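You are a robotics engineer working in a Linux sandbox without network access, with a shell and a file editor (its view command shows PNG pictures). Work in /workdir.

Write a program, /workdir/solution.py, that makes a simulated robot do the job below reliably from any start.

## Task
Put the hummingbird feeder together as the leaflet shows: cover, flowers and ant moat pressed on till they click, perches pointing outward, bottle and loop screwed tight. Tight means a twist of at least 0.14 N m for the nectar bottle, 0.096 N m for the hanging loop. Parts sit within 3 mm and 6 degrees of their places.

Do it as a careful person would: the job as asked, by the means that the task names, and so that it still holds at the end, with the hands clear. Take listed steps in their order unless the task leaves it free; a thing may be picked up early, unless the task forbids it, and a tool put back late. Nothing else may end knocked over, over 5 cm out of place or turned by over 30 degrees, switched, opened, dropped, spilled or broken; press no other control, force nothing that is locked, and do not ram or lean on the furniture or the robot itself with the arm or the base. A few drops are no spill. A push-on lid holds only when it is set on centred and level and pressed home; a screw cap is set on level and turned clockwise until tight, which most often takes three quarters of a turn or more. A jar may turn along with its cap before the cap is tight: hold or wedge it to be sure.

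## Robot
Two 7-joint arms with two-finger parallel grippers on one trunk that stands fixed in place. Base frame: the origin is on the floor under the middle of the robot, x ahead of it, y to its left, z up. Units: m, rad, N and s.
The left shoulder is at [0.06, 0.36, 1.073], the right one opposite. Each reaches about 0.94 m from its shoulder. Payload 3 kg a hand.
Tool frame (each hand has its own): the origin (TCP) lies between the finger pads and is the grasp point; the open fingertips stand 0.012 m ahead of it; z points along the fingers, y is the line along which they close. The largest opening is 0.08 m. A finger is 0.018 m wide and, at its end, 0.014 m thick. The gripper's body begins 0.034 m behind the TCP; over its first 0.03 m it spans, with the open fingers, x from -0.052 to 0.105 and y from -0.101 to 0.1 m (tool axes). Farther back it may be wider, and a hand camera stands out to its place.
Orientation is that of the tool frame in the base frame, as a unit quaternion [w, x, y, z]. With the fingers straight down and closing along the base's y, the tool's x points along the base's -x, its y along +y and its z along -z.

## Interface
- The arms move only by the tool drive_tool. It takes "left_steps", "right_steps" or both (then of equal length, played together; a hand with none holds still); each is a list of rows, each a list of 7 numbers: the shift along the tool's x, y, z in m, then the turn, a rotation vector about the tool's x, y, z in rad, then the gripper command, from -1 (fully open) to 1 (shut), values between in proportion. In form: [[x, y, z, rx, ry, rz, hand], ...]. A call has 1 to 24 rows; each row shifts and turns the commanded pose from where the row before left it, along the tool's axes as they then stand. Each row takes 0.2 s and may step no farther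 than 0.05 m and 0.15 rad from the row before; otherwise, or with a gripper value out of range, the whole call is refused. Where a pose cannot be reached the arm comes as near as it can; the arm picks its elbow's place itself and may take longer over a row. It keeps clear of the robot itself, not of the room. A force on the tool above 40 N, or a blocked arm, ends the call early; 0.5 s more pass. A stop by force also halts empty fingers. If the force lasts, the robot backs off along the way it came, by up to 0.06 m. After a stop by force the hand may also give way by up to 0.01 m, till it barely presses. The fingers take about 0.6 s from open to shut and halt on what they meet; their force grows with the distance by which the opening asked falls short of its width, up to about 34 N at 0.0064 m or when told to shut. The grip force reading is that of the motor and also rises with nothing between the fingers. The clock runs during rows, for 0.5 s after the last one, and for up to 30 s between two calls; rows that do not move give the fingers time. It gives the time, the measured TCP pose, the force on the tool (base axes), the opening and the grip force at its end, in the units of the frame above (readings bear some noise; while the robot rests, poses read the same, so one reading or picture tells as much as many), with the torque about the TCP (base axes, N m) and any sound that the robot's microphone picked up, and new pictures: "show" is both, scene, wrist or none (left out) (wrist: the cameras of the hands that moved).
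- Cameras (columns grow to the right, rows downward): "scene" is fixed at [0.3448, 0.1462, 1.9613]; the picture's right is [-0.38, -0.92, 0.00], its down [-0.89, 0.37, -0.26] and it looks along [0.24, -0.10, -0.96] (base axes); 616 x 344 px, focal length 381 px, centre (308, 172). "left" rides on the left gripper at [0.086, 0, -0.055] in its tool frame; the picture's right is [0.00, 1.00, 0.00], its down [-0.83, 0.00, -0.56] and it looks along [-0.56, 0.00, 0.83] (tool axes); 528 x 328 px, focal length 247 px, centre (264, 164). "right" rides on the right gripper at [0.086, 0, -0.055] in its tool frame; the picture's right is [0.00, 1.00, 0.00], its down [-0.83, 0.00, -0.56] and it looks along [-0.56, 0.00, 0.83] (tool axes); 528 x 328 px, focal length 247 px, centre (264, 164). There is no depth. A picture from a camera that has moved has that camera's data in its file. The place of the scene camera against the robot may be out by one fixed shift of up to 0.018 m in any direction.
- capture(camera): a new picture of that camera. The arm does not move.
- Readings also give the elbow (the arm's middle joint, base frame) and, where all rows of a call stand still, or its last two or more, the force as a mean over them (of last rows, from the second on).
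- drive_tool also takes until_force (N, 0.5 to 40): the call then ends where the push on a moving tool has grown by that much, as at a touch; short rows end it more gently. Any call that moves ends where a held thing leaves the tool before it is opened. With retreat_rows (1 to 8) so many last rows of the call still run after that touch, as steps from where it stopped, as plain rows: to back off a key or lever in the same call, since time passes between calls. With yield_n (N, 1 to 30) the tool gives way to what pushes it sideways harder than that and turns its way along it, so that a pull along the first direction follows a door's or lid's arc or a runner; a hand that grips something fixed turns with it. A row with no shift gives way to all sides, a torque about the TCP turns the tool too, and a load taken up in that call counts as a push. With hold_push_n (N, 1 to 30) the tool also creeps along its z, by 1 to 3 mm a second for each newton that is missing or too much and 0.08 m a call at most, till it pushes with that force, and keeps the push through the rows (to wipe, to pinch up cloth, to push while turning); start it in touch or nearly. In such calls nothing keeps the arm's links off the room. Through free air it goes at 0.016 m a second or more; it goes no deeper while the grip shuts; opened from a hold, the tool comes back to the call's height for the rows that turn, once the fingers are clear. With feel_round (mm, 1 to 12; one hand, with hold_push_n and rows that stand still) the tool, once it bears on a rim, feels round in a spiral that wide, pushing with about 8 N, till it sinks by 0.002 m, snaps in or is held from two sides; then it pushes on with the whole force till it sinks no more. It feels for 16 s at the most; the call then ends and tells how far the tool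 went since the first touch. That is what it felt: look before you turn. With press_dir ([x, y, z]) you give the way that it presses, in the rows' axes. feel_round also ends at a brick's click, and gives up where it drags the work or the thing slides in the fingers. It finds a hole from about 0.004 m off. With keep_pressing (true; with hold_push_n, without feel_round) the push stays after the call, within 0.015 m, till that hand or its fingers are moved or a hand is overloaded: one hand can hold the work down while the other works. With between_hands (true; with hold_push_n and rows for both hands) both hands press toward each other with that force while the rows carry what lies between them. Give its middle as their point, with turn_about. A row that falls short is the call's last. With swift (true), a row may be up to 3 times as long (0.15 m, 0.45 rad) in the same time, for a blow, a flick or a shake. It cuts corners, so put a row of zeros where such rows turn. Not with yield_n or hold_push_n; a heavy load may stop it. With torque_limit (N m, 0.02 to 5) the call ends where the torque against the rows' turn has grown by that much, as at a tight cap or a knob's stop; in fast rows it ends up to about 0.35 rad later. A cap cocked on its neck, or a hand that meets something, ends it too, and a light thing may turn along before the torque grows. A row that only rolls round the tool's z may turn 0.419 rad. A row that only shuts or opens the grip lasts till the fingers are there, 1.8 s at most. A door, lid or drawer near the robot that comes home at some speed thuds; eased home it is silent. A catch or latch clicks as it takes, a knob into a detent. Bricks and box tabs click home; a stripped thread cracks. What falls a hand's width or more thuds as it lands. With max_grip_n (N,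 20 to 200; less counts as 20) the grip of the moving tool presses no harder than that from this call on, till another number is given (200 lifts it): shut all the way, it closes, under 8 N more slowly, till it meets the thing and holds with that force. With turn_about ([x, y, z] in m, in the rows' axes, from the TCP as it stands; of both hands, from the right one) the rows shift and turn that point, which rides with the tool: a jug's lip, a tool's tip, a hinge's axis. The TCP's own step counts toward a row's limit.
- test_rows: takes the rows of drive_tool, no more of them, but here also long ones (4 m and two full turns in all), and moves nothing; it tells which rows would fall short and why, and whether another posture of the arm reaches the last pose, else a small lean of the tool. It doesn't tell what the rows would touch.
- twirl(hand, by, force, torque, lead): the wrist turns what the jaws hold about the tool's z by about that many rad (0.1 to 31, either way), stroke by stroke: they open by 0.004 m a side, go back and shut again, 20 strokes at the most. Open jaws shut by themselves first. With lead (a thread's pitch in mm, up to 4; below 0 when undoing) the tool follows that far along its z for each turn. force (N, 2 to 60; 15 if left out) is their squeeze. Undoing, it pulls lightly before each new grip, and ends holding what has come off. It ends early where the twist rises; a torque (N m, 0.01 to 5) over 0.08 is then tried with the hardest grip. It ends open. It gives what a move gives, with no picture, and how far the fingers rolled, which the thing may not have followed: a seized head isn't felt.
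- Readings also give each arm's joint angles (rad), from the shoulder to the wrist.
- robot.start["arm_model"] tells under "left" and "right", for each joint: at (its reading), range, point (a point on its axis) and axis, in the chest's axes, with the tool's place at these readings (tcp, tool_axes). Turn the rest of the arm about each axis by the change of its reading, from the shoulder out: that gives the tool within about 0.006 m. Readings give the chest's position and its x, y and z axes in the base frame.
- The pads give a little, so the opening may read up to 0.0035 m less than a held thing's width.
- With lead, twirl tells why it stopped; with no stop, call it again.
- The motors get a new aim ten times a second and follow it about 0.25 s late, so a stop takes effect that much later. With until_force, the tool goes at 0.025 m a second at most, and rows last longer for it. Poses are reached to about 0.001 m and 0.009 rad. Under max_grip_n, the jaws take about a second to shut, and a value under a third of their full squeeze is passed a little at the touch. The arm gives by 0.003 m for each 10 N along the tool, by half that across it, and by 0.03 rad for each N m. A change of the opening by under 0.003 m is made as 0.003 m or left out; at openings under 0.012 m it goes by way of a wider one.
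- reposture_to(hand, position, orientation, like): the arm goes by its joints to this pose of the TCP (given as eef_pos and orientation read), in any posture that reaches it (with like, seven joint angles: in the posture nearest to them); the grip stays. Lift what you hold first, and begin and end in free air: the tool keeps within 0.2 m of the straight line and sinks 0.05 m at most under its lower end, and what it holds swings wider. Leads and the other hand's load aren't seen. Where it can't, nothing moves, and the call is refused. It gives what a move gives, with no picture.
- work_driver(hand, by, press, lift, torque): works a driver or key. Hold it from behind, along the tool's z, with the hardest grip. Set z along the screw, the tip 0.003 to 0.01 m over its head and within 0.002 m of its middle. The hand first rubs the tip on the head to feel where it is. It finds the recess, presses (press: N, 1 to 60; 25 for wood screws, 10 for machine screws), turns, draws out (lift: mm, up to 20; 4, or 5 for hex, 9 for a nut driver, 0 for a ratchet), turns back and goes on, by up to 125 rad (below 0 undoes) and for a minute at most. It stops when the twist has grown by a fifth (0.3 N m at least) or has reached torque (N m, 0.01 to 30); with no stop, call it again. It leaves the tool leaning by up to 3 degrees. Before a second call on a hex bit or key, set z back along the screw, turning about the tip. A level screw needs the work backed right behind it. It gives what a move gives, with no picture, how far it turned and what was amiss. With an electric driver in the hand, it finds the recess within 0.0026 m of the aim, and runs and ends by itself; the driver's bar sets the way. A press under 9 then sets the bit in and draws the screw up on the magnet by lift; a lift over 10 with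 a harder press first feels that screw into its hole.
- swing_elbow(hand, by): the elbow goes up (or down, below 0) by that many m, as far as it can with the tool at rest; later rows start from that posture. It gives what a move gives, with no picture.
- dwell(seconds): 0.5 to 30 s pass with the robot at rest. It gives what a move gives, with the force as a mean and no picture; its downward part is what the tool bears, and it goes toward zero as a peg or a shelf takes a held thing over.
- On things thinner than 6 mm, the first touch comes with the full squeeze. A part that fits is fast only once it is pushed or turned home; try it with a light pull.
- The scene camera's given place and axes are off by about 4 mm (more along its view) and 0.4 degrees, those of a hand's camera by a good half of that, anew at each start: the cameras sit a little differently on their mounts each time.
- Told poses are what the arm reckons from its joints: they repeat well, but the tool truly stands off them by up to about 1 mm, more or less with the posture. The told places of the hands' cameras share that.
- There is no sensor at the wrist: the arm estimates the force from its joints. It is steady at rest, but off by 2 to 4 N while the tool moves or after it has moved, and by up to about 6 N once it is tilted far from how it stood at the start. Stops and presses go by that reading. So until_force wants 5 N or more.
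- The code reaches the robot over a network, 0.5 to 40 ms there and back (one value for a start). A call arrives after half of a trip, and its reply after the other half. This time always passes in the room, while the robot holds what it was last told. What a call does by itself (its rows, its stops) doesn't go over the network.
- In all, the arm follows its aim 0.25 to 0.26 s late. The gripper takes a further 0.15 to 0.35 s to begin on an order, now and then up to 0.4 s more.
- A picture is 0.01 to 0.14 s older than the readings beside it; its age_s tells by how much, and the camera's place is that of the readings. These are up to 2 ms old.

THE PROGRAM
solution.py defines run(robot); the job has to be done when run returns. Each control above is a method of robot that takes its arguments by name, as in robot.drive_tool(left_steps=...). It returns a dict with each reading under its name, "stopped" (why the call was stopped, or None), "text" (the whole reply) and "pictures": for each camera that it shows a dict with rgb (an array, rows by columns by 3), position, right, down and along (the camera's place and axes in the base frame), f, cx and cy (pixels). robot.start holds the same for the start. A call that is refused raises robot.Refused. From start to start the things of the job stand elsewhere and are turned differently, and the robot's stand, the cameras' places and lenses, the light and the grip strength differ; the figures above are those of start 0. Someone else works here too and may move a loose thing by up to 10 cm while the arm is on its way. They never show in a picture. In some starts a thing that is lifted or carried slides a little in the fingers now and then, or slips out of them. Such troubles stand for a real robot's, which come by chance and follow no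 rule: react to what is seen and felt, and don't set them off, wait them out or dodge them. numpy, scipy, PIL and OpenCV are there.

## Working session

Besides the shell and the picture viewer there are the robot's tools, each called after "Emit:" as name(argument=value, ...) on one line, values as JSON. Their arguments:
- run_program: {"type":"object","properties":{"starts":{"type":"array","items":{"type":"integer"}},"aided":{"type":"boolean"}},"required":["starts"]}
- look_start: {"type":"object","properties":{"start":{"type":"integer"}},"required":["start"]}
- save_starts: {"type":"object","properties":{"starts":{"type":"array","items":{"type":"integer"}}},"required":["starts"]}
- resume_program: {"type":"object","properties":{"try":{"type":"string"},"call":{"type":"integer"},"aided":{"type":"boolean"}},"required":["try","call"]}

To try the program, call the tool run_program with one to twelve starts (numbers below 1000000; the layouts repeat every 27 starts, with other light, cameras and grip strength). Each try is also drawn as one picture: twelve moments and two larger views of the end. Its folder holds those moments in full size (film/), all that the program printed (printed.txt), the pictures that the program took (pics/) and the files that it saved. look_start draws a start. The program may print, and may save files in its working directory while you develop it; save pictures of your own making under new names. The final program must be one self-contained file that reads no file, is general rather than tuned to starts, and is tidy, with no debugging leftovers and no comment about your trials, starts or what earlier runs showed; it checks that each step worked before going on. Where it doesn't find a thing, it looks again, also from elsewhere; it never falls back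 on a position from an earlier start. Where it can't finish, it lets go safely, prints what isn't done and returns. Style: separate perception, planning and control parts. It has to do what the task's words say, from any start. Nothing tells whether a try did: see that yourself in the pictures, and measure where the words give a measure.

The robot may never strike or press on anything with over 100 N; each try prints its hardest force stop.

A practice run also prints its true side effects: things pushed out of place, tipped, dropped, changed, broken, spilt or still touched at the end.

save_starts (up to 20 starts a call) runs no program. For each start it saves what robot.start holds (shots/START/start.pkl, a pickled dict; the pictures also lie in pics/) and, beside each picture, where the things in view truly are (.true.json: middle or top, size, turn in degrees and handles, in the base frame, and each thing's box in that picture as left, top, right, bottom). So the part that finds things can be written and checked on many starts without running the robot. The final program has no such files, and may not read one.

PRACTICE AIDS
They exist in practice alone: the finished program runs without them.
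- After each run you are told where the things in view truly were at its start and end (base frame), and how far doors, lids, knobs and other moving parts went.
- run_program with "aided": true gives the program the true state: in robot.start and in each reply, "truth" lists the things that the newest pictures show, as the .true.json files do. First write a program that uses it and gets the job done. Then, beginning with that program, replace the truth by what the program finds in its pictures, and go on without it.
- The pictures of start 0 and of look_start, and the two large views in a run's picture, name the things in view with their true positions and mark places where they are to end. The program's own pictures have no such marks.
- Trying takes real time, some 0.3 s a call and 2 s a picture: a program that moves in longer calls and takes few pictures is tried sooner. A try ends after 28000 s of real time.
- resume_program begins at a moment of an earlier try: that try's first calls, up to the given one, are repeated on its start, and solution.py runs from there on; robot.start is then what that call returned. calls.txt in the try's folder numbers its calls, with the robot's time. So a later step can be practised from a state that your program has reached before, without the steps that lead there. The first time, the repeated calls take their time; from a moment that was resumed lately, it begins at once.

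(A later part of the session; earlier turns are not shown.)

```bash
cd /workdir/dev; sed -n 1,440p src/20_perception.py
```

```text
# ======================================================================================
# Perception
# ======================================================================================

class Trouble(Exception):
    """A step that cannot be done as things stand."""


class View:
    """A picture of a hand camera, with the pose of the camera and of the fingers in it."""

    def __init__(self, rgb, focal, centre, camera, fingers):
        self.rgb, self.focal, self.camera, self.fingers = rgb, focal, camera, fingers
        self.centre = np.array(centre) - 0.5
        self.white = np.median(rgb[::4, ::4].reshape(-1, 3), axis=0)

    @property
    def eye(self):
        return self.camera[:3, 3]

    def local(self, points):
        return (points - self.eye) @ self.camera[:3, :3]

    def project(self, points):
        local = self.local(points)
        return local[..., :2] / np.maximum(local[..., 2:], 0.005) * self.focal + self.centre

    def rays(self, pixels):
        return np.c_[(pixels - self.centre) / self.focal, np.ones(len(pixels))] @ self.camera[:3, :3].T

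    def at_height(self, pixels, height):
        rays = self.rays(pixels)
        return self.eye + rays * ((height - self.eye[2]) / np.minimum(rays[:, 2:], -1e-3))

    def shows(self, pixels, border=2):
        return ((pixels >= border) & (pixels < np.array(self.rgb.shape[1::-1]) - 1 - border)).all(axis=-1)

    def silhouette(self, shape):
        """Pixels that span what lies in front of the camera of a convex shape."""
        depth = self.local(shape)[:, 2:] - 0.02
        front = depth[:, 0] > 0
        a, b, depth_a, depth_b = shape[front, None], shape[~front], depth[front, None], depth[~front]
        cuts = a + (b - a) * depth_a / (depth_a - depth_b)
        return self.project(np.vstack([shape[front], cuts.reshape(-1, 3)]))

    def mask(self, shapes, grow=0):
        return fill(self.rgb.shape[:2], [self.silhouette(shape) for shape in shapes], grow)

    @cached_property
    def finger_mask(self):
        return self.mask(self.fingers, grow=2)

    def sees(self, point, top):
        column, row = pixel = self.project(point).round().astype(int)
        return self.shows(pixel, 10) and not (self.finger_mask | self.mask([top.leaflet]))[row, column]

    def balance_on(self, top):
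        """Takes the colour of the top as white."""
        pixels = self.project(top.free_points)
        pixels = pixels[self.shows(pixels)].round().astype(int)
        pixels = pixels[~self.finger_mask[pixels[:, 1], pixels[:, 0]]]
        colours = self.rgb[pixels[:, 1], pixels[:, 0]].astype(float)
        colours = colours[colours.min(axis=1, initial=255) > 0.55 * colours.max(axis=1, initial=0)]
        if len(colours) > 30:
            self.white = np.median(colours, axis=0)
            self.__dict__.pop("balanced", None)

    @cached_property
    def balanced(self):
        return cv2.GaussianBlur(self.rgb.astype(np.float32), (0, 0), 0.6) / np.maximum(self.white, 1).astype(np.float32)


def fill(size, polygons, grow=0):
    """The mask of the convex hulls of some sets of pixels."""
    mask = np.zeros(size, np.uint8)
    for pixels in filter(len, polygons):
        corners = np.round(np.clip(pixels, -8000, 8000) * 16).astype(np.int32)
        cv2.fillConvexPoly(mask, cv2.convexHull(corners), 1, cv2.LINE_8, 4)
    if grow:
        mask = cv2.dilate(mask, disc(grow))
    return mask.astype(bool)


def disc(radius):
    return cv2.getStructuringElement(cv2.MORPH_ELLIPSE, (2 * radius + 1,) * 2)


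def sample(image, pixels):
    pixels = pixels.astype(np.float32)
    return cv2.remap(image, pixels[..., 0], pixels[..., 1], cv2.INTER_LINEAR, borderMode=cv2.BORDER_REPLICATE)


def contrast(colours, colour):
    """A measure that is higher on a thing of this colour than beside it."""
    r, g, b = np.moveaxis(colours, -1, 0)
    if colour == "black":
        return colours.min(axis=-1) - 2 * colours.max(axis=-1)
    return {"red": r - g, "yellow": g - b, "green": 0.5 * g - r, "clear": 2.5 * b - 1.5 * r}[colour]


def hue_maps(image):
    """For red, yellow and green: from -1 where the image is not of that colour to 1 where it is."""
    r, g, b = cv2.split(image)
    redness, yellowness = (r - g) / (r + g + 0.08), (g - b) / (g + b + 0.08)
    maps = {"red": redness - 0.40, "green": -redness - 0.14,
            "yellow": np.minimum(yellowness - 0.33, 0.16 - np.abs(redness - 0.08))}
    return {colour: np.clip(value / 0.07, -1, 1) for colour, value in maps.items()}


# ---------------------------------------------------------------- the top and the leaflet

LEAFLET_WIDTH, LEAFLET_HEIGHT = 0.42, 0.27


class Top:
    """The top of the dresser: a level rectangle with a wall behind it and the leaflet on it."""

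    WALL_GAP = 0.012

    def __init__(self, pose, depth, width, leaflet):
        self.pose = pose                    # at the front right corner, x to the back, y to the left
        self.size = np.array([depth, width])
        self.leaflet = leaflet              # the corners of the sheet, foot first

    @property
    def height(self):
        return self.pose[2, 3]

    def local(self, points):
        return (points - self.pose[:3, 3]) @ self.pose[:3, :3]

    def inset(self, points):
        """How far points lie within the edges."""
        local = self.local(points)[..., :2]
        return np.minimum(local, self.size - local).min(axis=-1)

    def leaflet_gap(self, points):
        """How far points lie from the part of the top that the leaflet stands over."""
        corners, local = self.local(self.leaflet)[:, :2], self.local(points)[..., :2]
        return np.linalg.norm(local - np.clip(local, corners.min(axis=0), corners.max(axis=0)), axis=-1)

    def grid(self, step):
        xs, ys = (np.arange(step, size, step) for size in self.size)
        return moved(self.pose, box(xs, ys, (0,)))

    @cached_property
    def free_points(self):
        points = self.grid(0.01)
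        return points[self.leaflet_gap(points) > 0.01]

    @cached_property
    def leaflet_cloud(self):
        """Points on the sheet, on the plate that it stands on and about the prop behind its middle."""
        foot_a, foot_b, head_b, head_a = self.leaflet
        sheet = np.linspace(np.linspace(foot_a, foot_b, 43), np.linspace(head_a, head_b, 43), 34)
        plate = sheet * (1, 1, 0) + (self.height + 0.002) * Z
        prop = np.linspace(plate, sheet, 16)[:, :, 8:-8]
        return np.vstack([points.reshape(-1, 3) for points in (sheet, plate, prop[:, :, [0, -1]], prop[:, -1])])


def triangulate_marks(views):
    """Points in space whose marks are recognised in two views."""
    finder, matcher = cv2.SIFT_create(contrastThreshold=0.02), cv2.BFMatcher()
    marks = [finder.detectAndCompute(cv2.cvtColor(view.rgb, cv2.COLOR_RGB2GRAY), (~view.finger_mask).astype(np.uint8))
             for view in views]
    points = [np.zeros((0, 3))]
    for (a, (keys_a, codes_a)), (b, (keys_b, codes_b)) in itertools.combinations(zip(views, marks), 2):
        if min(len(keys_a), len(keys_b)) < 3 or np.linalg.norm(a.eye - b.eye) < 0.08:
            continue
        pairs = [m for m, second in matcher.knnMatch(codes_a, codes_b, 2) if m.distance < 0.8 * second.distance]
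        if not pairs:
            continue
        rays_a = a.rays(np.array([keys_a[m.queryIdx].pt for m in pairs]))
        rays_b = b.rays(np.array([keys_b[m.trainIdx].pt for m in pairs]))
        across = np.cross(rays_a, rays_b)
        size = np.maximum((across ** 2).sum(axis=1), 1e-9)
        depth = (np.cross(b.eye - a.eye, rays_b) * across).sum(axis=1) / size
        miss = np.abs(across @ (b.eye - a.eye)) / np.sqrt(size)
        points.append((a.eye + rays_a * depth[:, None])[(miss < 0.006) & (depth > 0.1) & (depth < 1)])
    return np.vstack(points)


def brightness(views, points, hiding=()):
    """For each view the logarithm of the blue channel at a grid of points; not a number where they are unseen."""
    layers = []
    for view in views:
        pixels = view.project(points)
        hidden = sample((view.finger_mask | view.mask(hiding)).astype(np.float32), pixels) > 0
        layers.append(np.where(view.shows(pixels) & ~hidden, np.log(sample(view.balanced[..., 2], pixels) + 0.05), np.nan))
    return np.array(layers)


def fall_profile(layers, axis):
    """The mean fall of brightness along an axis of the grid, across each of its inner lines."""
    fall = np.moveaxis(layers, axis + 1, 0)
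    fall = np.clip(fall[:-2] - fall[2:], -0.6, 0.6)
    return np.nansum(fall, axis=(1, 2)) / (np.isfinite(fall).sum(axis=(1, 2)) + 40)


def find_sheet_plane(views):
    """A point and the normal of the leaning plane that holds the most marks: that of the leaflet."""
    points = triangulate_marks(views)
    best = np.zeros(len(points), bool)
    for a, b, c in np.random.default_rng(0).choice(points, (1500, 3)) if len(points) else ():
        normal = unit(np.cross(b - a, c - a))
        near = np.abs((points - a) @ normal) < 0.006
        if 0.3 < abs(normal[2]) < 0.9 and near.sum() > best.sum():
            best = near
    if best.sum() < 20:
        raise Trouble("the leaflet is not in sight")
    middle = points[best].mean(axis=0)
    return middle, np.linalg.svd(points[best] - middle, full_matrices=False)[2][2]


def find_top_height(views, middle, normal):
    """The height at which the yellow and green specks of different views fall on each other, off the leaflet's plane."""
    specks = []
    for view in views:
        maps = hue_maps(view.balanced)
        mask = ((maps["yellow"] > 0) | (maps["green"] > 0)) & ~view.finger_mask
        _, _, stats, centres = cv2.connectedComponentsWithStats(mask.astype(np.uint8))
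        specks.append(centres[1:][stats[1:, cv2.CC_STAT_AREA] > 25])
    heights = np.arange(0.5, min(view.eye[2] for view in views) - 0.15, 0.002)
    votes = np.zeros(len(heights))
    for k, height in enumerate(heights):
        points = [view.at_height(pixels, height) for view, pixels in zip(views, specks)]
        points = [some[np.abs((some - middle) @ normal) > 0.015] for some in points]
        for a, b in itertools.combinations(points, 2):
            votes[k] += np.exp(-((a[:, None] - b) ** 2).sum(axis=2) / 0.006 ** 2).sum()
    if votes.max() < 4:
        raise Trouble("the parts are not in sight")
    return heights[votes.argmax()] - 0.010


def find_leaflet(views, height, middle, normal):
    """The corners of the leaning sheet in its plane, a little oversize."""
    across = unit(np.cross(Z, normal))
    upward = np.cross(normal, across)
    middle = middle + upward * (height - middle[2]) / upward[2]
    sideways, slope = np.arange(-0.45, 0.45, 0.004), LEAFLET_HEIGHT / upward[2]
    points = middle + sideways[:, None, None] * across + np.linspace(0.1, 0.9, 30)[:, None] * slope * upward
    falls = np.abs(fall_profile(brightness(views, points), 0))
    span = round(LEAFLET_WIDTH / 0.004)
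    falls = np.convolve(falls, np.ones(3), "same")
    side = sideways[(falls[:-span] + falls[span:]).argmax() + 1]
    return np.array([middle + (side + s) * across + u * upward for s, u in (
        (-0.004, 0), (LEAFLET_WIDTH + 0.004, 0), (LEAFLET_WIDTH + 0.004, slope), (-0.004, slope))])


def find_top(views):
    """The top, whose edges are the first steps to the dark band on the way out from its middle."""
    plane = find_sheet_plane(views)
    height = find_top_height(views, *plane)
    leaflet = find_leaflet(views, height, *plane)
    foot = leaflet[:2].mean(axis=0)
    step, xs, ys = 0.003, np.arange(-0.5, 0.5, 0.003), np.arange(-1.0, 1.0, 0.003)

    def steps(yaw):
        points = moved(frame(foot) @ turn(Z, yaw), box(xs, ys, (0,)))
        return brightness(views, points.reshape(len(xs), len(ys), 3), [leaflet])

    def edge(falls, places, start, way):
        order = np.arange(len(falls))[::way]
        order = order[(places[order + 1] - start) * way > 0]
        strong = way * falls[order] > 0.5 * (way * falls[order]).max()
        first = order[strong.argmax():][:4]
        return places[first[(way * falls[first]).argmax()] + 1]

    lean = azimuth(leaflet[3] - leaflet[0])
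    near = np.abs(ys - np.clip(ys, -0.4, 0.1)) == 0
    yaw = max(lean + np.arange(-3, 3.1, 1.0), key=lambda a: -fall_profile(steps(a)[:, :, near], 0).min())
    layers = steps(yaw)
    front = edge(fall_profile(layers[:, :, near], 0), xs, -0.02, -1)
    falls = fall_profile(layers[:, (xs > front + 0.01) & (xs < -0.01)], 1)
    right, left = edge(falls, ys, 0, -1), edge(falls, ys, 0, 1)
    back = edge(fall_profile(layers[:, :, (ys > right + 0.01) & (ys < left - 0.01)], 0), xs, 0.05, 1)
    pose = frame(foot) @ turn(Z, yaw) @ frame((front, right, 0))
    return Top(pose, back - front + step, left - right, leaflet)


# ---------------------------------------------------------------- finding parts on the top

Match = namedtuple("Match", "score area seen shift")
Sighting = namedtuple("Sighting", "kind pose score quality weight")


class Plan:
    """A view thrown onto the plane of the top, with a map for each colour. Unseen ground counts as 0."""

    STEP, BORDER = 0.0015, 0.12

    def __init__(self, view, top, hiding=()):
        self.view, self.top = view, top
        xs, ys = (np.arange(-self.BORDER, size + self.BORDER, self.STEP) for size in top.size)
        points = moved(top.pose, np.stack(np.meshgrid(xs, ys, [0.0]), axis=-1)[:, :, 0])
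        pixels = view.project(points)
        hidden = view.finger_mask | view.mask([top.leaflet, *hiding], grow=2)
        self.seen = view.shows(pixels) & (sample(hidden.astype(np.float32), pixels) == 0)
        self.on_top = self.seen & (top.inset(points) > 0.003)
        image = sample(view.balanced, pixels)
        self.maps = {colour: cv2.dilate(value, np.ones((3, 3))) for colour, value in hue_maps(image).items()}
        coloured = cv2.dilate(np.maximum.reduce(list(self.maps.values())), disc(1)) > 0
        light = np.where(self.on_top, image.max(axis=2), 0)
        ground = cv2.morphologyEx(light, cv2.MORPH_CLOSE, np.ones((31, 31), np.uint8))
        self.maps["black"] = np.clip((0.55 - light / (ground + 0.01)) / 0.1, -1, 1) * (self.on_top & ~coloured)
        self.maps["clear"] = self._clear_map(image, coloured)
        self.maps = {colour: (value * self.seen).astype(np.float32) for colour, value in self.maps.items()}

    def _clear_map(self, image, coloured):
        """The bottle is bluer than the ground about it."""
        r, _, b = cv2.split(cv2.GaussianBlur(image, (0, 0), 1.5))
        blue = (b - r) / (b + r + 0.08)
        weight = (self.on_top & ~coloured & (b > 0.4)).astype(np.float32)
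        ground = 0
        for _ in range(3):
            ground = cv2.blur(blue * weight, (161, 161)) / (cv2.blur(weight, (161, 161)) + 1e-4)
            weight *= blue - ground < 0.02
        return np.where(coloured, -0.3, np.clip((blue - ground - 0.02) / 0.02, -1, 1))

    def cells(self, points):
        """Where points appear in the plan."""
        eye = self.view.eye
        scale = (self.top.height - eye[2]) / np.minimum(points[:, 2:] - eye[2], -0.005)
        return (self.top.local(eye + (points - eye) * scale)[:, :2] + self.BORDER) / self.STEP

    def point(self, cell, height):
        ground = moved(self.top.pose, np.append(np.asarray(cell) * self.STEP - self.BORDER, 0))
        return ground + (self.view.eye - ground) * height / (self.view.eye[2] - self.top.height)

    def cover(self, parts, grow=0):
        return fill(self.seen.shape, [self.cells(solid.points) for part in parts for solid in part.solids()], grow)

    def match(self, parts, slack):
        """How well parts agree with the maps at their best shift within the slack."""
        solids = [solid for part in parts for solid in part.solids() if solid.colour in self.maps]
        solids.sort(key=lambda solid: solid.points.mean(axis=0) @ (Z + 0.02 * (self.view.eye - parts[0].position)))
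        cells = [self.cells(solid.points) for solid in solids]
        low = np.floor(np.vstack(cells).min(axis=0)).astype(int) - 4
        size = np.ceil(np.vstack(cells).max(axis=0)).astype(int) - low + 5
        if size.max() > 400:
            return Match(0, 1, 0, np.zeros(3))
        labels, colours = np.zeros(size[::-1], np.uint8), sorted({solid.colour for solid in solids})
        for solid, corners in zip(solids, cells):
            labels[fill(labels.shape, [corners - low])] = colours.index(solid.colour) + 1
        surround = cv2.dilate(labels, disc(4)) > cv2.dilate(labels, disc(1)) * 255.0
        slack = round(slack / self.STEP)
        score = seen = 0
        for label, colour in enumerate(colours, 1):
            stencil = (labels == label).astype(np.float32)
            image = window(self.maps[colour], low - slack, size + 2 * slack)
            emphasis = 3 if colour != parts[0].kind.colour and len(parts) == 1 else 1
            score = score + emphasis * cv2.matchTemplate(image, stencil, cv2.TM_CCORR)
            score = score - cv2.matchTemplate(np.maximum(image, 0), surround.astype(np.float32), cv2.TM_CCORR)
            seen = seen + cv2.matchTemplate((image != 0).astype(np.float32), stencil, cv2.TM_CCORR)
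        row, column = np.unravel_index(score.argmax(), score.shape)
        rise = np.mean([solid.points[:, 2].mean() for solid in solids]) - self.top.height
        shift = self.point((column, row), rise) - self.point((slack, slack), rise)
        return Match(float(score[row, column]), np.count_nonzero(labels), float(seen[row, column]), shift)

    def blot_out(self, parts):
        """Takes parts that are accounted for out of the maps."""
        covered = self.cover(parts, grow=2)
        for value in self.maps.values():
            value[covered] = np.minimum(value[covered], -0.3)

    def patches(self, colour):
        """The points of the top under the patches of a colour."""
        mask = (self.maps[colour] > 0).astype(np.uint8)
        if colour == "clear":
            mask = cv2.morphologyEx(cv2.morphologyEx(mask, cv2.MORPH_CLOSE, disc(3)), cv2.MORPH_OPEN, disc(6))
        count, labels, _, centres = cv2.connectedComponentsWithStats(cv2.dilate(mask, disc(2)))
        areas = np.bincount(labels.ravel(), mask.ravel(), count) * self.STEP ** 2
        least, height = {"red": (20e-4, 0.014), "clear": (12e-4, 0.028), "green": (6e-4, 0.012),
                         "yellow": (1.5e-4, 0.009), "black": (1.2e-4, 0.007)}[colour]
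        points = [self.point(centre, height) - height * Z for centre, area in zip(centres[1:], areas[1:]) if area > least]
        return [point for point in points if self.top.inset(point) > -0.01]

    def identify(self, parts, spot, slack, span):
        """The best sighting near a spot of some parts that belong together, turned within a span."""
        origin = parts[0].spot

        def attempt(angle):
            motion = frame(spot) @ turn(Z, angle) @ frame(-origin)
            match = self.match([Part(part.kind, motion @ part.pose) for part in parts], slack)
            return match.score, angle, match, shifted(motion @ parts[0].pose, match.shift)

        step = min(20 if len(parts) == 1 else 10, span / 8)
        best = max(map(attempt, np.arange(-span / 2, span / 2, step) if span else [0]), key=lambda item: item[0])
        if span:
            best = max(best, *map(attempt, best[1] + step * np.array([-0.5, -0.25, 0.25, 0.5])), key=lambda item: item[0])
        score, _, match, pose = best
        weight = score / match.area / np.linalg.norm(pose[:3, 3] - self.view.eye) ** 0.5
        return Sighting(parts[0].kind, pose, score, score / max(match.seen, 0.5 * match.area), weight)

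    def sightings(self):
        """The parts that the view shows."""
        found = []
        for colour in ("red", "green", "yellow", "black", "clear"):
            for spot in self.patches(colour):
                sighting = max((self.identify([Part(kind, kind.rest)], spot, 0.008 + 0.35 * kind.radius, kind.symmetry)
                                for kind in KINDS if kind.colour == colour), key=lambda item: item.score)
                part = Part(sighting.kind, sighting.pose)
                if sighting.quality > 0.2 and colour == "clear":
                    support = fit_outlines([self.view], [part], [], part.footing, reaches=(5, 3, 2)).support
                    sighting = sighting._replace(weight=sighting.weight * (2 * support) ** 2)
                if sighting.quality > 0.2:
                    found.append(sighting)
                    self.blot_out([part])
        return found


def window(image, low, size):
    """A cut-out of an image, zero beyond its borders."""
    shift = np.array([[1, 0, -low[0]], [0, 1, -low[1]]], np.float32)
    return cv2.warpAffine(image, shift, tuple(int(n) for n in size), flags=cv2.INTER_NEAREST)


def merge(sightings, wanted):
    """Parts from the sightings of several views: of each kind up to the wanted number, the best supported first."""
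    groups = []
    for sighting in sorted(sightings, key=lambda item: -item.weight):
        spot = Part(sighting.kind, sighting.pose).middle
        near = [group for centre, group in groups if group[0].kind.colour == sighting.kind.colour
                and apart(centre, spot) < max(0.02, 0.7 * sighting.kind.radius)]
        if near:
            near[0].append(sighting)
        else:
            groups.append((spot, [sighting]))
    votes = []
    for _, group in groups:
        kind = max(KINDS, key=lambda kind: sum(item.weight ** 3 for item in group if item.kind is kind))
        votes.append((sum(item.weight for item in group), next(item for item in group if item.kind is kind)))
    votes.sort(key=lambda vote: -vote[0])
    return [Part(kind, item.pose) for kind, count in wanted.items()
            for item in [item for vote, item in votes if item.kind is kind and vote > 1][:count]]


# ---------------------------------------------------------------- measuring a pose from outlines

Fit = namedtuple("Fit", "motion mount support points")
```

```bash
cd /workdir/dev; sed -n 440,870p src/20_perception.py
```

```text
Fit = namedtuple("Fit", "motion mount support points")

ON_TOP = (0.01, 0.01, 0, 0, 0, 0.3)     # how far a pose may be off: along x, y, z and about them (rad)
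EDGE_BIAS = 0.2                         # how far blur may move all edges in or out, in pixels


def outline(view, solids):
    """Samples of the sharp outlines that no other of the solids covers: points, pixels, normals, colours."""
    samples, normals, offsets, starts = [], [], [], [0]
    for index, solid in enumerate(solids):
        pixels = view.project(solid.points)
        order = cv2.convexHull(pixels.astype(np.float32), returnPoints=False)[:, 0]
        corners, points = pixels[order], solid.points[order]
        sides = np.roll(corners, -1, axis=0) - corners
        lengths = np.maximum(np.linalg.norm(sides, axis=1), 1e-9)
        outward = sides[:, ::-1] * (1, -1) / lengths[:, None]
        normals.append(outward)
        offsets.append((corners * outward).sum(axis=1))
        starts.append(starts[-1] + len(corners))
        if solid.sharp:
            ends = np.cumsum(lengths)
            along = np.arange(0.7, ends[-1], max(1.5, ends[-1] / 300))
            k = np.searchsorted(ends, along)
            share = (1 - (ends[k] - along) / lengths[k])[:, None]
            samples.append((points[k] + (np.roll(points, -1, axis=0) - points)[k] * share, outward[k],
                            np.full(len(k), index)))
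    points, outward, owner = (np.concatenate(column) for column in zip(*samples))
    pixels = view.project(points)
    free = view.shows(pixels, 3)
    for gap in (0.2, 2.0):
        outside = np.maximum.reduceat((pixels + gap * outward) @ np.vstack(normals).T - np.concatenate(offsets),
                                      starts[:-1], axis=1) > 0
        outside[np.arange(len(owner)), owner] = True
        free &= outside.all(axis=1)
    return points[free], pixels[free], outward[free]


def clutter(view, others, colour):
    """For each pixel the height up to which an outline of this colour cannot be trusted there."""
    heights = np.zeros(view.rgb.shape[:2], np.float32)
    solids = [(np.inf if solid.colour == colour else solid.points[:, 2].max(), solid.points)
              for part in others for solid in part.solids()]
    for height, points in sorted(solids, key=lambda item: item[0]):
        if len(corners := np.round(view.silhouette(points)).astype(np.int32)):
            cv2.fillConvexPoly(heights, cv2.convexHull(corners), min(float(height), 9.0))
    return np.where(view.finger_mask, 9.0, cv2.dilate(heights, disc(2)))


def find_edges(view, colour, pixels, outward, reach):
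    """Along each normal, the offset and the strength of the nearest strong step down in contrast."""
    along = np.arange(-reach - 1, reach + 1.01, 0.5)
    lines = pixels[:, None] + outward[:, None] * along[:, None]
    sideways = outward[:, None, ::-1] * (0.7, -0.7)
    profiles = sum(contrast(sample(view.balanced, lines + k * sideways), colour) for k in (-1, 0, 1)) / 3
    fall, places = profiles[:, :-3] - profiles[:, 3:], (along[:-3] + along[3:]) / 2
    k = (fall * np.exp(-0.5 * (places / (1.2 * reach)) ** 2)).argmax(axis=1).clip(1, len(places) - 2)
    before, peak, after = (fall[np.arange(len(k)), k + step] for step in (-1, 0, 1))
    fine = np.clip(0.5 * (before - after) / np.minimum(before - 2 * peak + after, -1e-6), -1, 1)
    return places[k] + 0.5 * fine, np.where(peak >= 0.8 * np.maximum(before, after), peak, 0)


def fit_outlines(views, parts, others, pivot, spread=ON_TOP, reaches=(8, 5, 3, 2, 2), mount_spread=(0,) * 6):
    """The rigid motion that lays the parts' outlines on the edges in the views.

    The spreads tell how far the parts (in the pivot's frame) and the camera's mount may be off.
    Support is the share of the outlines that lies on an edge afterwards.
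    """
    solids = [solid for part in parts for solid in part.solids()]
    colours = sorted({solid.colour for solid in solids if solid.sharp})
    limits = {(view, colour): clutter(view, list(others) + [part for part in parts if part.kind.colour != colour
                                                            and len(parts) > 1], colour)
              for view in views for colour in colours}
    spreads, state = np.array([*spread, *mount_spread, EDGE_BIAS], float), np.zeros(13)
    cameras = [view.camera for view in views]
    support = count = 0
    for reach in (*reaches, None):
        motion = pivot @ frame(state[:3], rotation(state[3:6])) @ inverse(pivot)
        mount = frame(state[6:9], rotation(state[9:12]))
        rows, offsets, strengths = [np.zeros((0, 13))], [np.zeros(0)], [np.zeros(0)]
        for view, camera in zip(views, cameras):
            view.camera = camera @ mount
            for colour in colours:
                points, pixels, outward = outline(view, [solid._replace(points=moved(motion, solid.points))
                                                         for solid in solids if solid.colour == colour])
                column, row = pixels.round().astype(int).T
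                keep = limits[view, colour][row, column] < points[:, 2] + 0.001
                points, pixels, outward = points[keep], pixels[keep], outward[keep]
                if not len(points):
                    continue
                offset, strength = find_edges(view, colour, pixels, outward, reach or 2)
                local = view.local(points)
                slope = np.c_[outward, -(outward * local[:, :2]).sum(axis=1) / local[:, 2]] * view.focal / local[:, 2:]
                pull = slope @ view.camera[:3, :3].T
                lever = points - moved(motion, pivot[:3, 3])
                rows.append(np.c_[pull @ pivot[:3, :3], np.cross(lever, pull) @ pivot[:3, :3],
                                  -slope, -np.cross(local, slope), np.ones(len(points))])
                offsets.append(offset - state[12])
                strengths.append(strength / max(0.3 * np.percentile(strength, 75), 0.025))
            view.camera = camera
        rows, offsets, found = np.vstack(rows) * spreads, np.concatenate(offsets), np.concatenate(strengths) > 1
        count, support = len(found), np.sum(found & (np.abs(offsets) < 0.9)) / max(len(found), 1)
        if reach is None or found.sum() < 8:
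            break
        rows, offsets, step = rows[found], offsets[found], np.zeros(13)
        prior = state / np.maximum(spreads, 1e-12)
        for scale in (reach / 2, reach / 4, reach / 5):
            weights = 0.5 / (1 + ((offsets - rows @ step) / scale) ** 2)
            step = np.linalg.solve(rows.T * weights @ rows + np.eye(13), rows.T * weights @ offsets - prior)
        state += step * spreads
    return Fit(motion, mount, support, count)


def match_closely(plan, part, others):
    """The pose of a part that lies about where it did, with the evidence for it."""
    kind = part.kind
    sighting = plan.identify([part], part.spot, 0.018, kind.symmetry)
    first, matches = Part(kind, sighting.pose), []
    rolls = kind is LOOP        # it may lie rolled onto either side of its ring
    for angle, spin in itertools.product((0, 180), (0, 25, -25)) if rolls else [(0, 0)]:
        level = turned(first.pose, angle, first.spot)
        guess = Part(kind, level @ turn(Z, spin))
        pivot = frame(guess.middle, Part(kind, level).footing[:3, :3])
        fit = fit_outlines([plan.view], [guess], others, pivot, (0.01, 0.01, 0, 0.4 * rolls, 0.03 * rolls, 0.3))
        pose = fit.motion @ guess.pose
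        if rolls:
            pose = shifted(turned(level, azimuth(pose[:3, 2]) - azimuth(level[:3, 2])), (pose - level)[:3, 3] * (X + Y))
        matches.append((pose, fit.support + 0.4 * max(sighting.quality, 0)))
    return max(matches, key=lambda match: match[1])


def find_peg_turn(views, cover, others, turns):
    """Of some turns of the cover, the one that lays its pegs' outlines on the sharpest steps of shading."""
    pegs = np.array(around(PEG, 4))
    scores = np.zeros(len(turns))
    for view in views:
        shade = np.log(view.balanced[..., 0] + 0.05)
        hidden = clutter(view, others, None) > cover.position[2] + 0.012
        hidden |= view.mask([moved(cover.pose, SOCKET)], grow=2)
        for k, angle in enumerate(turns):
            solids = [Solid(moved(turned(cover.pose, angle), peg), "red") for peg in pegs]
            _, pixels, outward = outline(view, solids)
            column, row = pixels.round().astype(int).T
            lines = (pixels[:, None] + outward[:, None] * np.array([[-0.9], [0.9]]))[~hidden[row, column]]
            if len(lines):
                steps = np.convolve(np.diff(sample(shade, lines))[:, 0], np.ones(3) / 3, "same")
                scores[k] += np.minimum(np.abs(steps), 0.2).sum() / math.sqrt(len(lines) + 20)
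    near = np.abs(turns - turns[scores.argmax()]) < 2.1
    weights = np.maximum(scores - 0.85 * scores.max(), 0) * near
    return float(weights @ turns / max(weights.sum(), 1e-9)), scores.max() / max(np.median(scores), 1e-9)


def measure_held(view, part, tool, others):
    """The pose of a part between the fingers: about as it was gripped, or else as it has slid since."""
    kind, pivot = part.kind, frame(tool[:3, 3]) @ turn(Z, azimuth(tool[:3, 1]) - 90)
    fit = fit_outlines([view], [part], others, pivot, (0.0005, 0.0004, 0.0005, 0.004, 0.01, 0.04), (5, 3, 2, 2))
    doubtful = fit.support < 0.5 and fit.points > 70
    guesses = [raised(part.pose, -slide) for slide in (0.003, 0.007, 0.011) if doubtful]
    if kind is LOOP:        # it may have lain rolled, and it is turned up on its way
        guesses = [shifted(part.pose, tool[:3, :3] @ slide) @ turn(Z, spin) for spin in (0, 20, -20)
                   for slide in box((0, 0.004, -0.004), (0,), (0, 0.004))]
    pose = fit.motion @ part.pose
    for guess in guesses:
        other = fit_outlines([view], [Part(kind, guess)], others, pivot,
                             (0.001, 0.0005, 0.002, 0.004, 0.06, 0.2 if kind is LOOP else 0.04))
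        if other.support > max(fit.support + 0.1, 0.55):
            fit, pose = other, other.motion @ guess
    if doubtful and fit.support < (0.5 if kind is LOOP else 0.25):
        raise Trouble(f"the {kind.name} has shifted between the fingers")
    return pose if fit.support > 0.4 else part.pose


# ---------------------------------------------------------------- parts that have fallen

class Traces:
    """Where some views show the colour of a kind of part that none of the other parts accounts for."""

    def __init__(self, views, kind, others, top):
        self.views, self.kind, self.top = views, kind, top
        self.others = [other for other in others if other.kind.colour == kind.colour or other.kind not in (BASE, MOAT)]
        known = [solid.points for other in others for solid in other.solids() if solid.colour == kind.colour]
        known += [moved(other.pose, SOCKET) for other in others if other.kind is COVER]      # it is dark in there
        known.append(np.vstack([top.leaflet, top.leaflet * (X + Y) + top.height * Z]))      # and so it is under there
        self.supports = KDTree(np.vstack([top.leaflet_cloud, *(other.cloud for other in others)]))
        ground = [moved(top.pose, box((0.003, top.size[0] - 0.003), (0.003, top.size[1] - 0.003), (0,)))]
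        self.maps = []
        for view in views:
            unknown = view.finger_mask | view.mask(known, grow=1)
            if kind.colour in ("black", "clear"):
                unknown |= ~view.mask(ground)
            likeness = cv2.dilate(self._likeness(view.balanced), np.ones((3, 3))) * ~unknown
            self.maps.append(np.pad(likeness[1:-1, 1:-1], 1).astype(np.float32))

    def _likeness(self, image):
        hues = hue_maps(image)
        if self.kind.colour == "black":
            light = contrast(image, "black") * -1
            ground = cv2.morphologyEx(light, cv2.MORPH_CLOSE, np.ones((45, 45), np.uint8))
            return np.clip((0.53 - light / (ground + 0.01)) / 0.1, -1, -np.maximum(hues["green"], hues["red"]))
        if self.kind.colour == "clear":
            blue = (image[..., 2] - image[..., 0]) / (image[..., 2] + image[..., 0] + 0.08)
            return np.clip((cv2.GaussianBlur(blue, (0, 0), 2) - 0.02) / 0.02, -1, 1) * (hues["red"] < 0)
        return hues[self.kind.colour]

    def agreement(self, points, least=-1):
        """For each set of points, how well they fall on the traces."""
        scores = [np.maximum(sample(image, view.project(some)), least).mean(axis=1)
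                  for some in np.array_split(points, len(points) // 5000 + 1) for view, image in zip(self.views, self.maps)]
        return np.hstack([np.mean(scores[k:k + len(self.views)], axis=0) for k in range(0, len(scores), len(self.views))])

    def clearance(self, points):
        """How far points are over the top, or from another thing if that is nearer."""
        return np.minimum(points[:, 2] - self.top.height, self.supports.query(points)[0])

    def samples(self, count):
        """Some points of the part, from its middle."""
        return np.random.default_rng(0).choice(self.kind.cloud, count) - self.kind.middle

    def locate(self, places, count=1):
        """The places, well apart, at which the part's middle most likely is, however the part is turned."""
        spun = np.vstack(around(self.samples(12) @ self.kind.rest[:3, :3].T, 5))
        scores, found = self.agreement(places[:, None] + spun, least=-0.2), []
        for _ in range(count):
            found.append(places[scores.argmax()])
            scores[np.linalg.norm(places - found[-1], axis=1) < 0.03 + self.kind.radius] = -1
        return found

    def pose_near(self, guess):
        """The pose of the part near a guess, and the share of its outlines that supports it."""
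        kind, steps = self.kind, np.arange(-0.036, 0.037, 0.004)
        places = guess.middle + box(steps, steps, steps)
        clearance = self.clearance(places)
        middle, = self.locate(places[(clearance > 0.002) & (clearance < 0.5 * kind.radius + 0.005)])
        attitudes = np.concatenate([Rotation.random(1200, random_state=0).as_matrix(),
                                    [(turn(Z, angle) @ kind.rest)[:3, :3] for angle in range(0, 360, 10)]])
        shapes, middles = self.samples(70) @ attitudes.transpose(0, 2, 1), np.tile(middle, (len(attitudes), 1))
        floors = self.top.height - (attitudes[:, 2] @ (kind.points - kind.middle).T).min(axis=1)
        shifts = np.vstack([np.zeros(3), np.eye(3), -np.eye(3)])
        for step in (0.006, 0.003, 0.003, 0.0015, 0.0015):
            trials = middles + step * shifts[:, None]
            trials[..., 2] = np.maximum(trials[..., 2], floors)
            scores = np.array([self.agreement(shapes + some[:, None]) for some in trials])
            middles = trials[scores.argmax(axis=0), np.arange(len(attitudes))]
        best = np.argsort(-scores.max(axis=0))[:16]
        found = []
        for pose in [guess.pose, *(frame(middles[k], attitudes[k]) @ frame(-kind.middle) for k in best)]:
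            fit = fit_outlines(self.views, [Part(kind, pose)], self.others, frame(moved(pose, kind.middle)),
                               (0.005,) * 3 + (0.3,) * 3, (6, 4, 3, 2, 2))
            adrift = abs(self.clearance(moved(fit.motion @ pose, kind.cloud)).min())
            found.append((fit.motion @ pose, fit.support * min(fit.points / 100, 1) - 50 * max(adrift - 0.003, 0)))
        return max(found, key=lambda item: item[1])


# ---------------------------------------------------------------- keeping track of the parts

class Scene:
    """What is known of the top and of the parts on it."""

    def __init__(self, top):
        self.top = top
        self.loose = []
        self.feeder = []    # the parts that are in place, the base first
        self.site = None    # where the feeder is to stand

    def others(self, *parts):
        return [part for part in self.loose + self.feeder if part not in parts]

    def fitted(self, *kinds):
        return [part for part in self.feeder if part.kind in kinds]

    def lying(self, kind):
        return [part for part in self.loose if part.kind is kind]

    def free_seats(self, kind):
        if kind is BASE:    # its tabs square to the edges of the top
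            return [frame(self.site, self.top.pose[:3, :3]) @ turn(Z, angle) for angle in range(0, 360, 90)]
        poses = [onto.pose @ seat for onto in self.fitted(JOINTS[kind].onto) for seat in seats(kind)]
        return [pose for pose in poses if all(apart(pose[:3, 3], part.position) > 0.02 for part in self.fitted(kind))]

    def skew(self, perch):
        """By how much a perch is turned on its peg from pointing straight out."""
        return wrapped(azimuth(perch.pose[:3, 0]) - azimuth(self.feeder[0].pose[:3, 0]), 90)

    def stands_diagonally(self):
        """Whether the feeder's tabs point about toward the corners of the top, where the arms get at every perch."""
        return abs(wrapped(azimuth(self.feeder[0].pose[:3, 0]) - azimuth(self.top.pose[:3, 0]) + 48, 90)) < 12

    def count_in(self, part):
        self.loose.remove(part)
        self.feeder.append(part)

    def count_out(self, part):
        self.feeder.remove(part)
        self.loose.append(part)
        part.doubtful = True

    def without(self, parts):
        scene = Scene(self.top)
        scene.site, scene.feeder, scene.loose = self.site, list(self.feeder), [part for part in self.loose if part not in parts]
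        return scene

    def foreseen(self, kind):
        """The scene as it will be when a kind of part is due."""
        scene = self.without([part for part in self.loose if KINDS.index(part.kind) < KINDS.index(kind)])
        for earlier in KINDS[:KINDS.index(kind)]:
            while len(scene.fitted(earlier)) < earlier.count:
                scene.feeder.append(Part(earlier, scene.free_seats(earlier)[0]))
        return scene

    def move_feeder(self, motion):
        for part in self.feeder:
            part.pose = motion @ part.pose
        self.site = self.feeder[0].position

    def take_stock(self, views):
        """Finds the feeder and all loose parts in views from above."""
        for view in views:
            view.balance_on(self.top)
        plans = [Plan(view, self.top) for view in views]
        if self.feeder:
            sighting = max((plan.identify(self.feeder, spot, 0.03, 90) for plan in plans
                            for spot in [self.site, *plan.patches("red")]), key=lambda item: item.weight)
            self.move_feeder(sighting.pose @ inverse(self.feeder[0].pose))
            for plan in plans:
                plan.blot_out(self.feeder)
        latest = self.feeder[1:][-1:]   # it may have come off again
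        wanted = {kind: kind.count - len(set(self.fitted(kind)) - set(latest)) for kind in KINDS}
        known, self.loose = self.loose, merge([sighting for plan in plans for sighting in plan.sightings()], wanted)
        if latest and len(self.lying(latest[0].kind)) == wanted[latest[0].kind]:
            self.feeder.pop()
        for part in self.loose if self.site is not None else ():
            part.doubtful = not any(other.kind is part.kind and not other.doubtful and not other.askew
                                    and apart(other.middle, part.middle) < 0.012 for other in known)

    def missing(self):
        return [kind for kind in KINDS for _ in range(kind.count - len(self.lying(kind) + self.fitted(kind)))]

    def find_strays(self, views):
        """Looks for the missing parts on the top and on the other parts, lying any way up."""
        for kind in self.missing():
            grid = self.top.grid(0.005)
            grounds = np.vstack([grid[self.top.leaflet_gap(grid) > 0], *(part.cloud for part in self.others())])
            middle, found = moved(kind.rest, kind.middle), []
            for place in Traces(views, kind, self.others(), self.top).locate(grounds + middle[2] * Z, 6):
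                guess = Part(kind, shifted(kind.rest, place - middle))
                nearest = sorted((view for view in views if view.sees(place, self.top)),
                                 key=lambda view: np.linalg.norm(view.eye - place))[:4]
                if len(nearest) > 1:
                    found.append(Traces(nearest, kind, self.others(), self.top).pose_near(guess))
            pose, support = max(found, key=lambda item: item[1], default=(None, 0))
            if support < 0.3:
                raise Trouble(f"a {kind.name} is not in sight")
            self.loose.append(Part(kind, pose, doubtful=True))

    def inspect(self, views, part):
        """Finds out from several sides how a part lies that may have fallen."""
        kind, others = part.kind, self.others(part)
        pose, support = Traces(views, kind, others, self.top).pose_near(part) if len(views) > 1 else (None, 0)
        part.pose, part.doubtful = pose if support > 0.3 else part.pose, False
        seated = kind in JOINTS and not JOINTS[kind].clicks and any(
            within(seat, part.pose, 0.0035 + JOINTS[kind].depth / 2, 11) for seat in self.free_seats(kind))
        part.askew = support > 0.3 and not seated and bool(
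            kind.lean(part.pose[2, :3]) > 11 or part.cloud[:, 2].min() > self.top.height + 0.006
            or any(other.kind.hollow and apart(other.middle, part.middle) < 0.06 for other in others))
        if seated:
            part.pose = frame(part.position) @ turn(Z, azimuth(part.pose[:3, 0]))
            self.count_in(part)
        elif not part.askew:
            part.pose = kind.laid(part.pose, self.top.height)

    def measure(self, view, part):
        """Measures the pose of a lying part from close by, and corrects the places of its neighbours."""
        others = self.others(part)
        if part.askew:
            fit = fit_outlines([view], [part], Traces([], part.kind, others, self.top).others, frame(part.middle),
                               (0.003, 0.003, 0.0005, 0.03, 0.03, 0.08), (5, 3, 2, 2))
            pose, evidence = fit.motion @ part.pose, fit.support + 0.3 if fit.points > 30 else 1
        else:
            plan = Plan(view, self.top, [solid.points for fitted in self.feeder for solid in fitted.solids()])
            for other in self.loose:
                if other is not part and not other.askew and apart(other.middle, part.middle) < 0.2:
                    match = plan.match([other], 0.012)
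                    if match.seen > 0.8 * match.area and match.score > 0.4 * match.area and np.linalg.norm(match.shift) > 0.002:
                        other.pose = shifted(other.pose, match.shift)
            pose, evidence = match_closely(plan, part, others)
        if evidence < (0.42 if part.kind is BOTTLE else 0.55):
            raise Trouble(f"the {part.kind.name} is not where it was")
        part.pose = pose
        if part.kind is COVER and not part.askew:
            part.pose = turned(part.pose, find_peg_turn([view], part, others, np.arange(-45.0, 45.0))[0])

    def measure_feeder(self, view, guide, held=()):
        """Measures where the feeder stands, going by one of its parts; tells by how much it has turned."""
        base, before = self.feeder[0], self.feeder[0].pose
        if guide.kind in (BASE, COVER):
            hiding = [solid.points for part in [*held, *self.fitted(BOTTLE, MOAT, LOOP)] for solid in part.solids()]
            sighting = Plan(view, self.top, hiding).identify(self.fitted(BASE, PERCH, COVER, FLOWER), base.position, 0.012, 90)
            motion = sighting.pose @ inverse(before)
            if sighting.quality > 0.3 and not within(before, sighting.pose, 0.003, 4):
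                self.move_feeder(motion)
            parts, spread = self.fitted(BASE, COVER, FLOWER), (0.003, 0.003, 0, 0, 0, 0.05)
        else:
            parts, spread = [guide], (0.003, 0.003, 0.0003, 0, 0, 0)
        fit = fit_outlines([view], parts, self.others(*parts), guide.pose, spread)
        if fit.points > 30:
            if fit.support < 0.3:
                self.move_feeder(before @ inverse(base.pose))
                raise Trouble("the feeder is not where it was")
            self.move_feeder(fit.motion)
        return azimuth((base.pose @ inverse(before))[:3, 0])

    def confirm(self, view, part):
        """Checks that a part stands in the feeder as it should, and measures how it is turned there."""
        self.measure_feeder(view, self.fitted(JOINTS[part.kind].onto)[0] if part.kind in JOINTS else part)
        others = self.others(part)
        fit = fit_outlines([view], [part], others, part.pose, (0.001, 0.001, 0.0005, 0, 0, 0.1), (5, 3, 2, 2))
        clicked = part.kind in JOINTS and JOINTS[part.kind].clicks
        if fit.points > 30 and fit.support < (0.35 if part.kind is LOOP else 0.3) and not clicked:
            if part.kind in (PERCH, LOOP):
                self.count_out(part)
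            raise Trouble(f"the {part.kind.name} is not seen in its place")
        if part.kind is COVER:
            part.pose = turned(part.pose, find_peg_turn([view], part, others, np.arange(-12, 12, 0.5))[0])
        elif part.kind in (PERCH, FLOWER, LOOP) and fit.support > 0.4:
            play = (moved(fit.motion, part.position) - part.position) * (X + Y) * (part.kind is PERCH)
            part.pose = shifted(turned(part.pose, azimuth(fit.motion[:3, 0])), play)
```

```bash
cd /workdir/dev; ls /workdir/runs | tail -20; ls /workdir/runs/044_start78 | head -30; sed -n 490,503p /workdir/runs/044_start78/calls.txt | cut -c1-400; grep -n "^\[49[2-9]\]\|^\[50[01]\]" /workdir/runs/044_start78/log.txt | cut -c1-300
```

```text
043_start32
043_start33
043_start39
043_start40
043_start42
043_start43
043_start45
043_start50
044_start55
044_start61
044_start64
044_start68
044_start71
044_start73
044_start74
044_start75
044_start76
044_start78
044_start79
044_start80
calls.txt
d0017_stock.pkl
d0033_measure.pkl
d0035_measure.pkl
d0051_measure.pkl
d0054_measure.pkl
d0072_measure.pkl
d0074_measure.pkl
d0090_feeder.pkl
d0093_measure.pkl
d0102_feeder.pkl
d0102_held.pkl
d0112_feeder.pkl
d0130_feeder.pkl
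d0132_measure.pkl
d0139_feeder.pkl
d0139_held.pkl
d0148_feeder.pkl
d0150_measure.pkl
d0159_feeder.pkl
d0159_held.pkl
d0169_feeder.pkl
d0171_measure.pkl
d0187_measure.pkl
d0189_measure.pkl
d0198_feeder.pkl
d0198_held.pkl
d0208_feeder.pkl
d0212_measure.pkl
d0222_feeder.pkl
490 827.7 s drive_tool
491 830.8 s drive_tool
492 830.9 s capture
493 832.1 s drive_tool
494 832.8 s drive_tool
495 833.5 s drive_tool
496 834.2 s drive_tool
497 836.7 s drive_tool
498 839.1 s drive_tool
499 839.8 s drive_tool
500 841.6 s drive_tool
501 843.1 s drive_tool
502 844.1 s drive_tool
503 845.0 s drive_tool
155:[492]  measure loop err [ 0.1 -0.5  0.9] yaw -0.3 tilt 106/106 0.41/131 0.34/131 0.39/141
156:[500]    text ['stopped in row 7 (right hand): the held thing left the tool; the commanded pose is now the measured one']
157:[500]   ! carry_out a part has slipped out of the right hand 
158:[500]   ! advance a part has slipped out of the right hand 
159:[500] SETBACK a part has slipped out of the right hand
160:[501]    text ['heard: thud, thud, thud']
```

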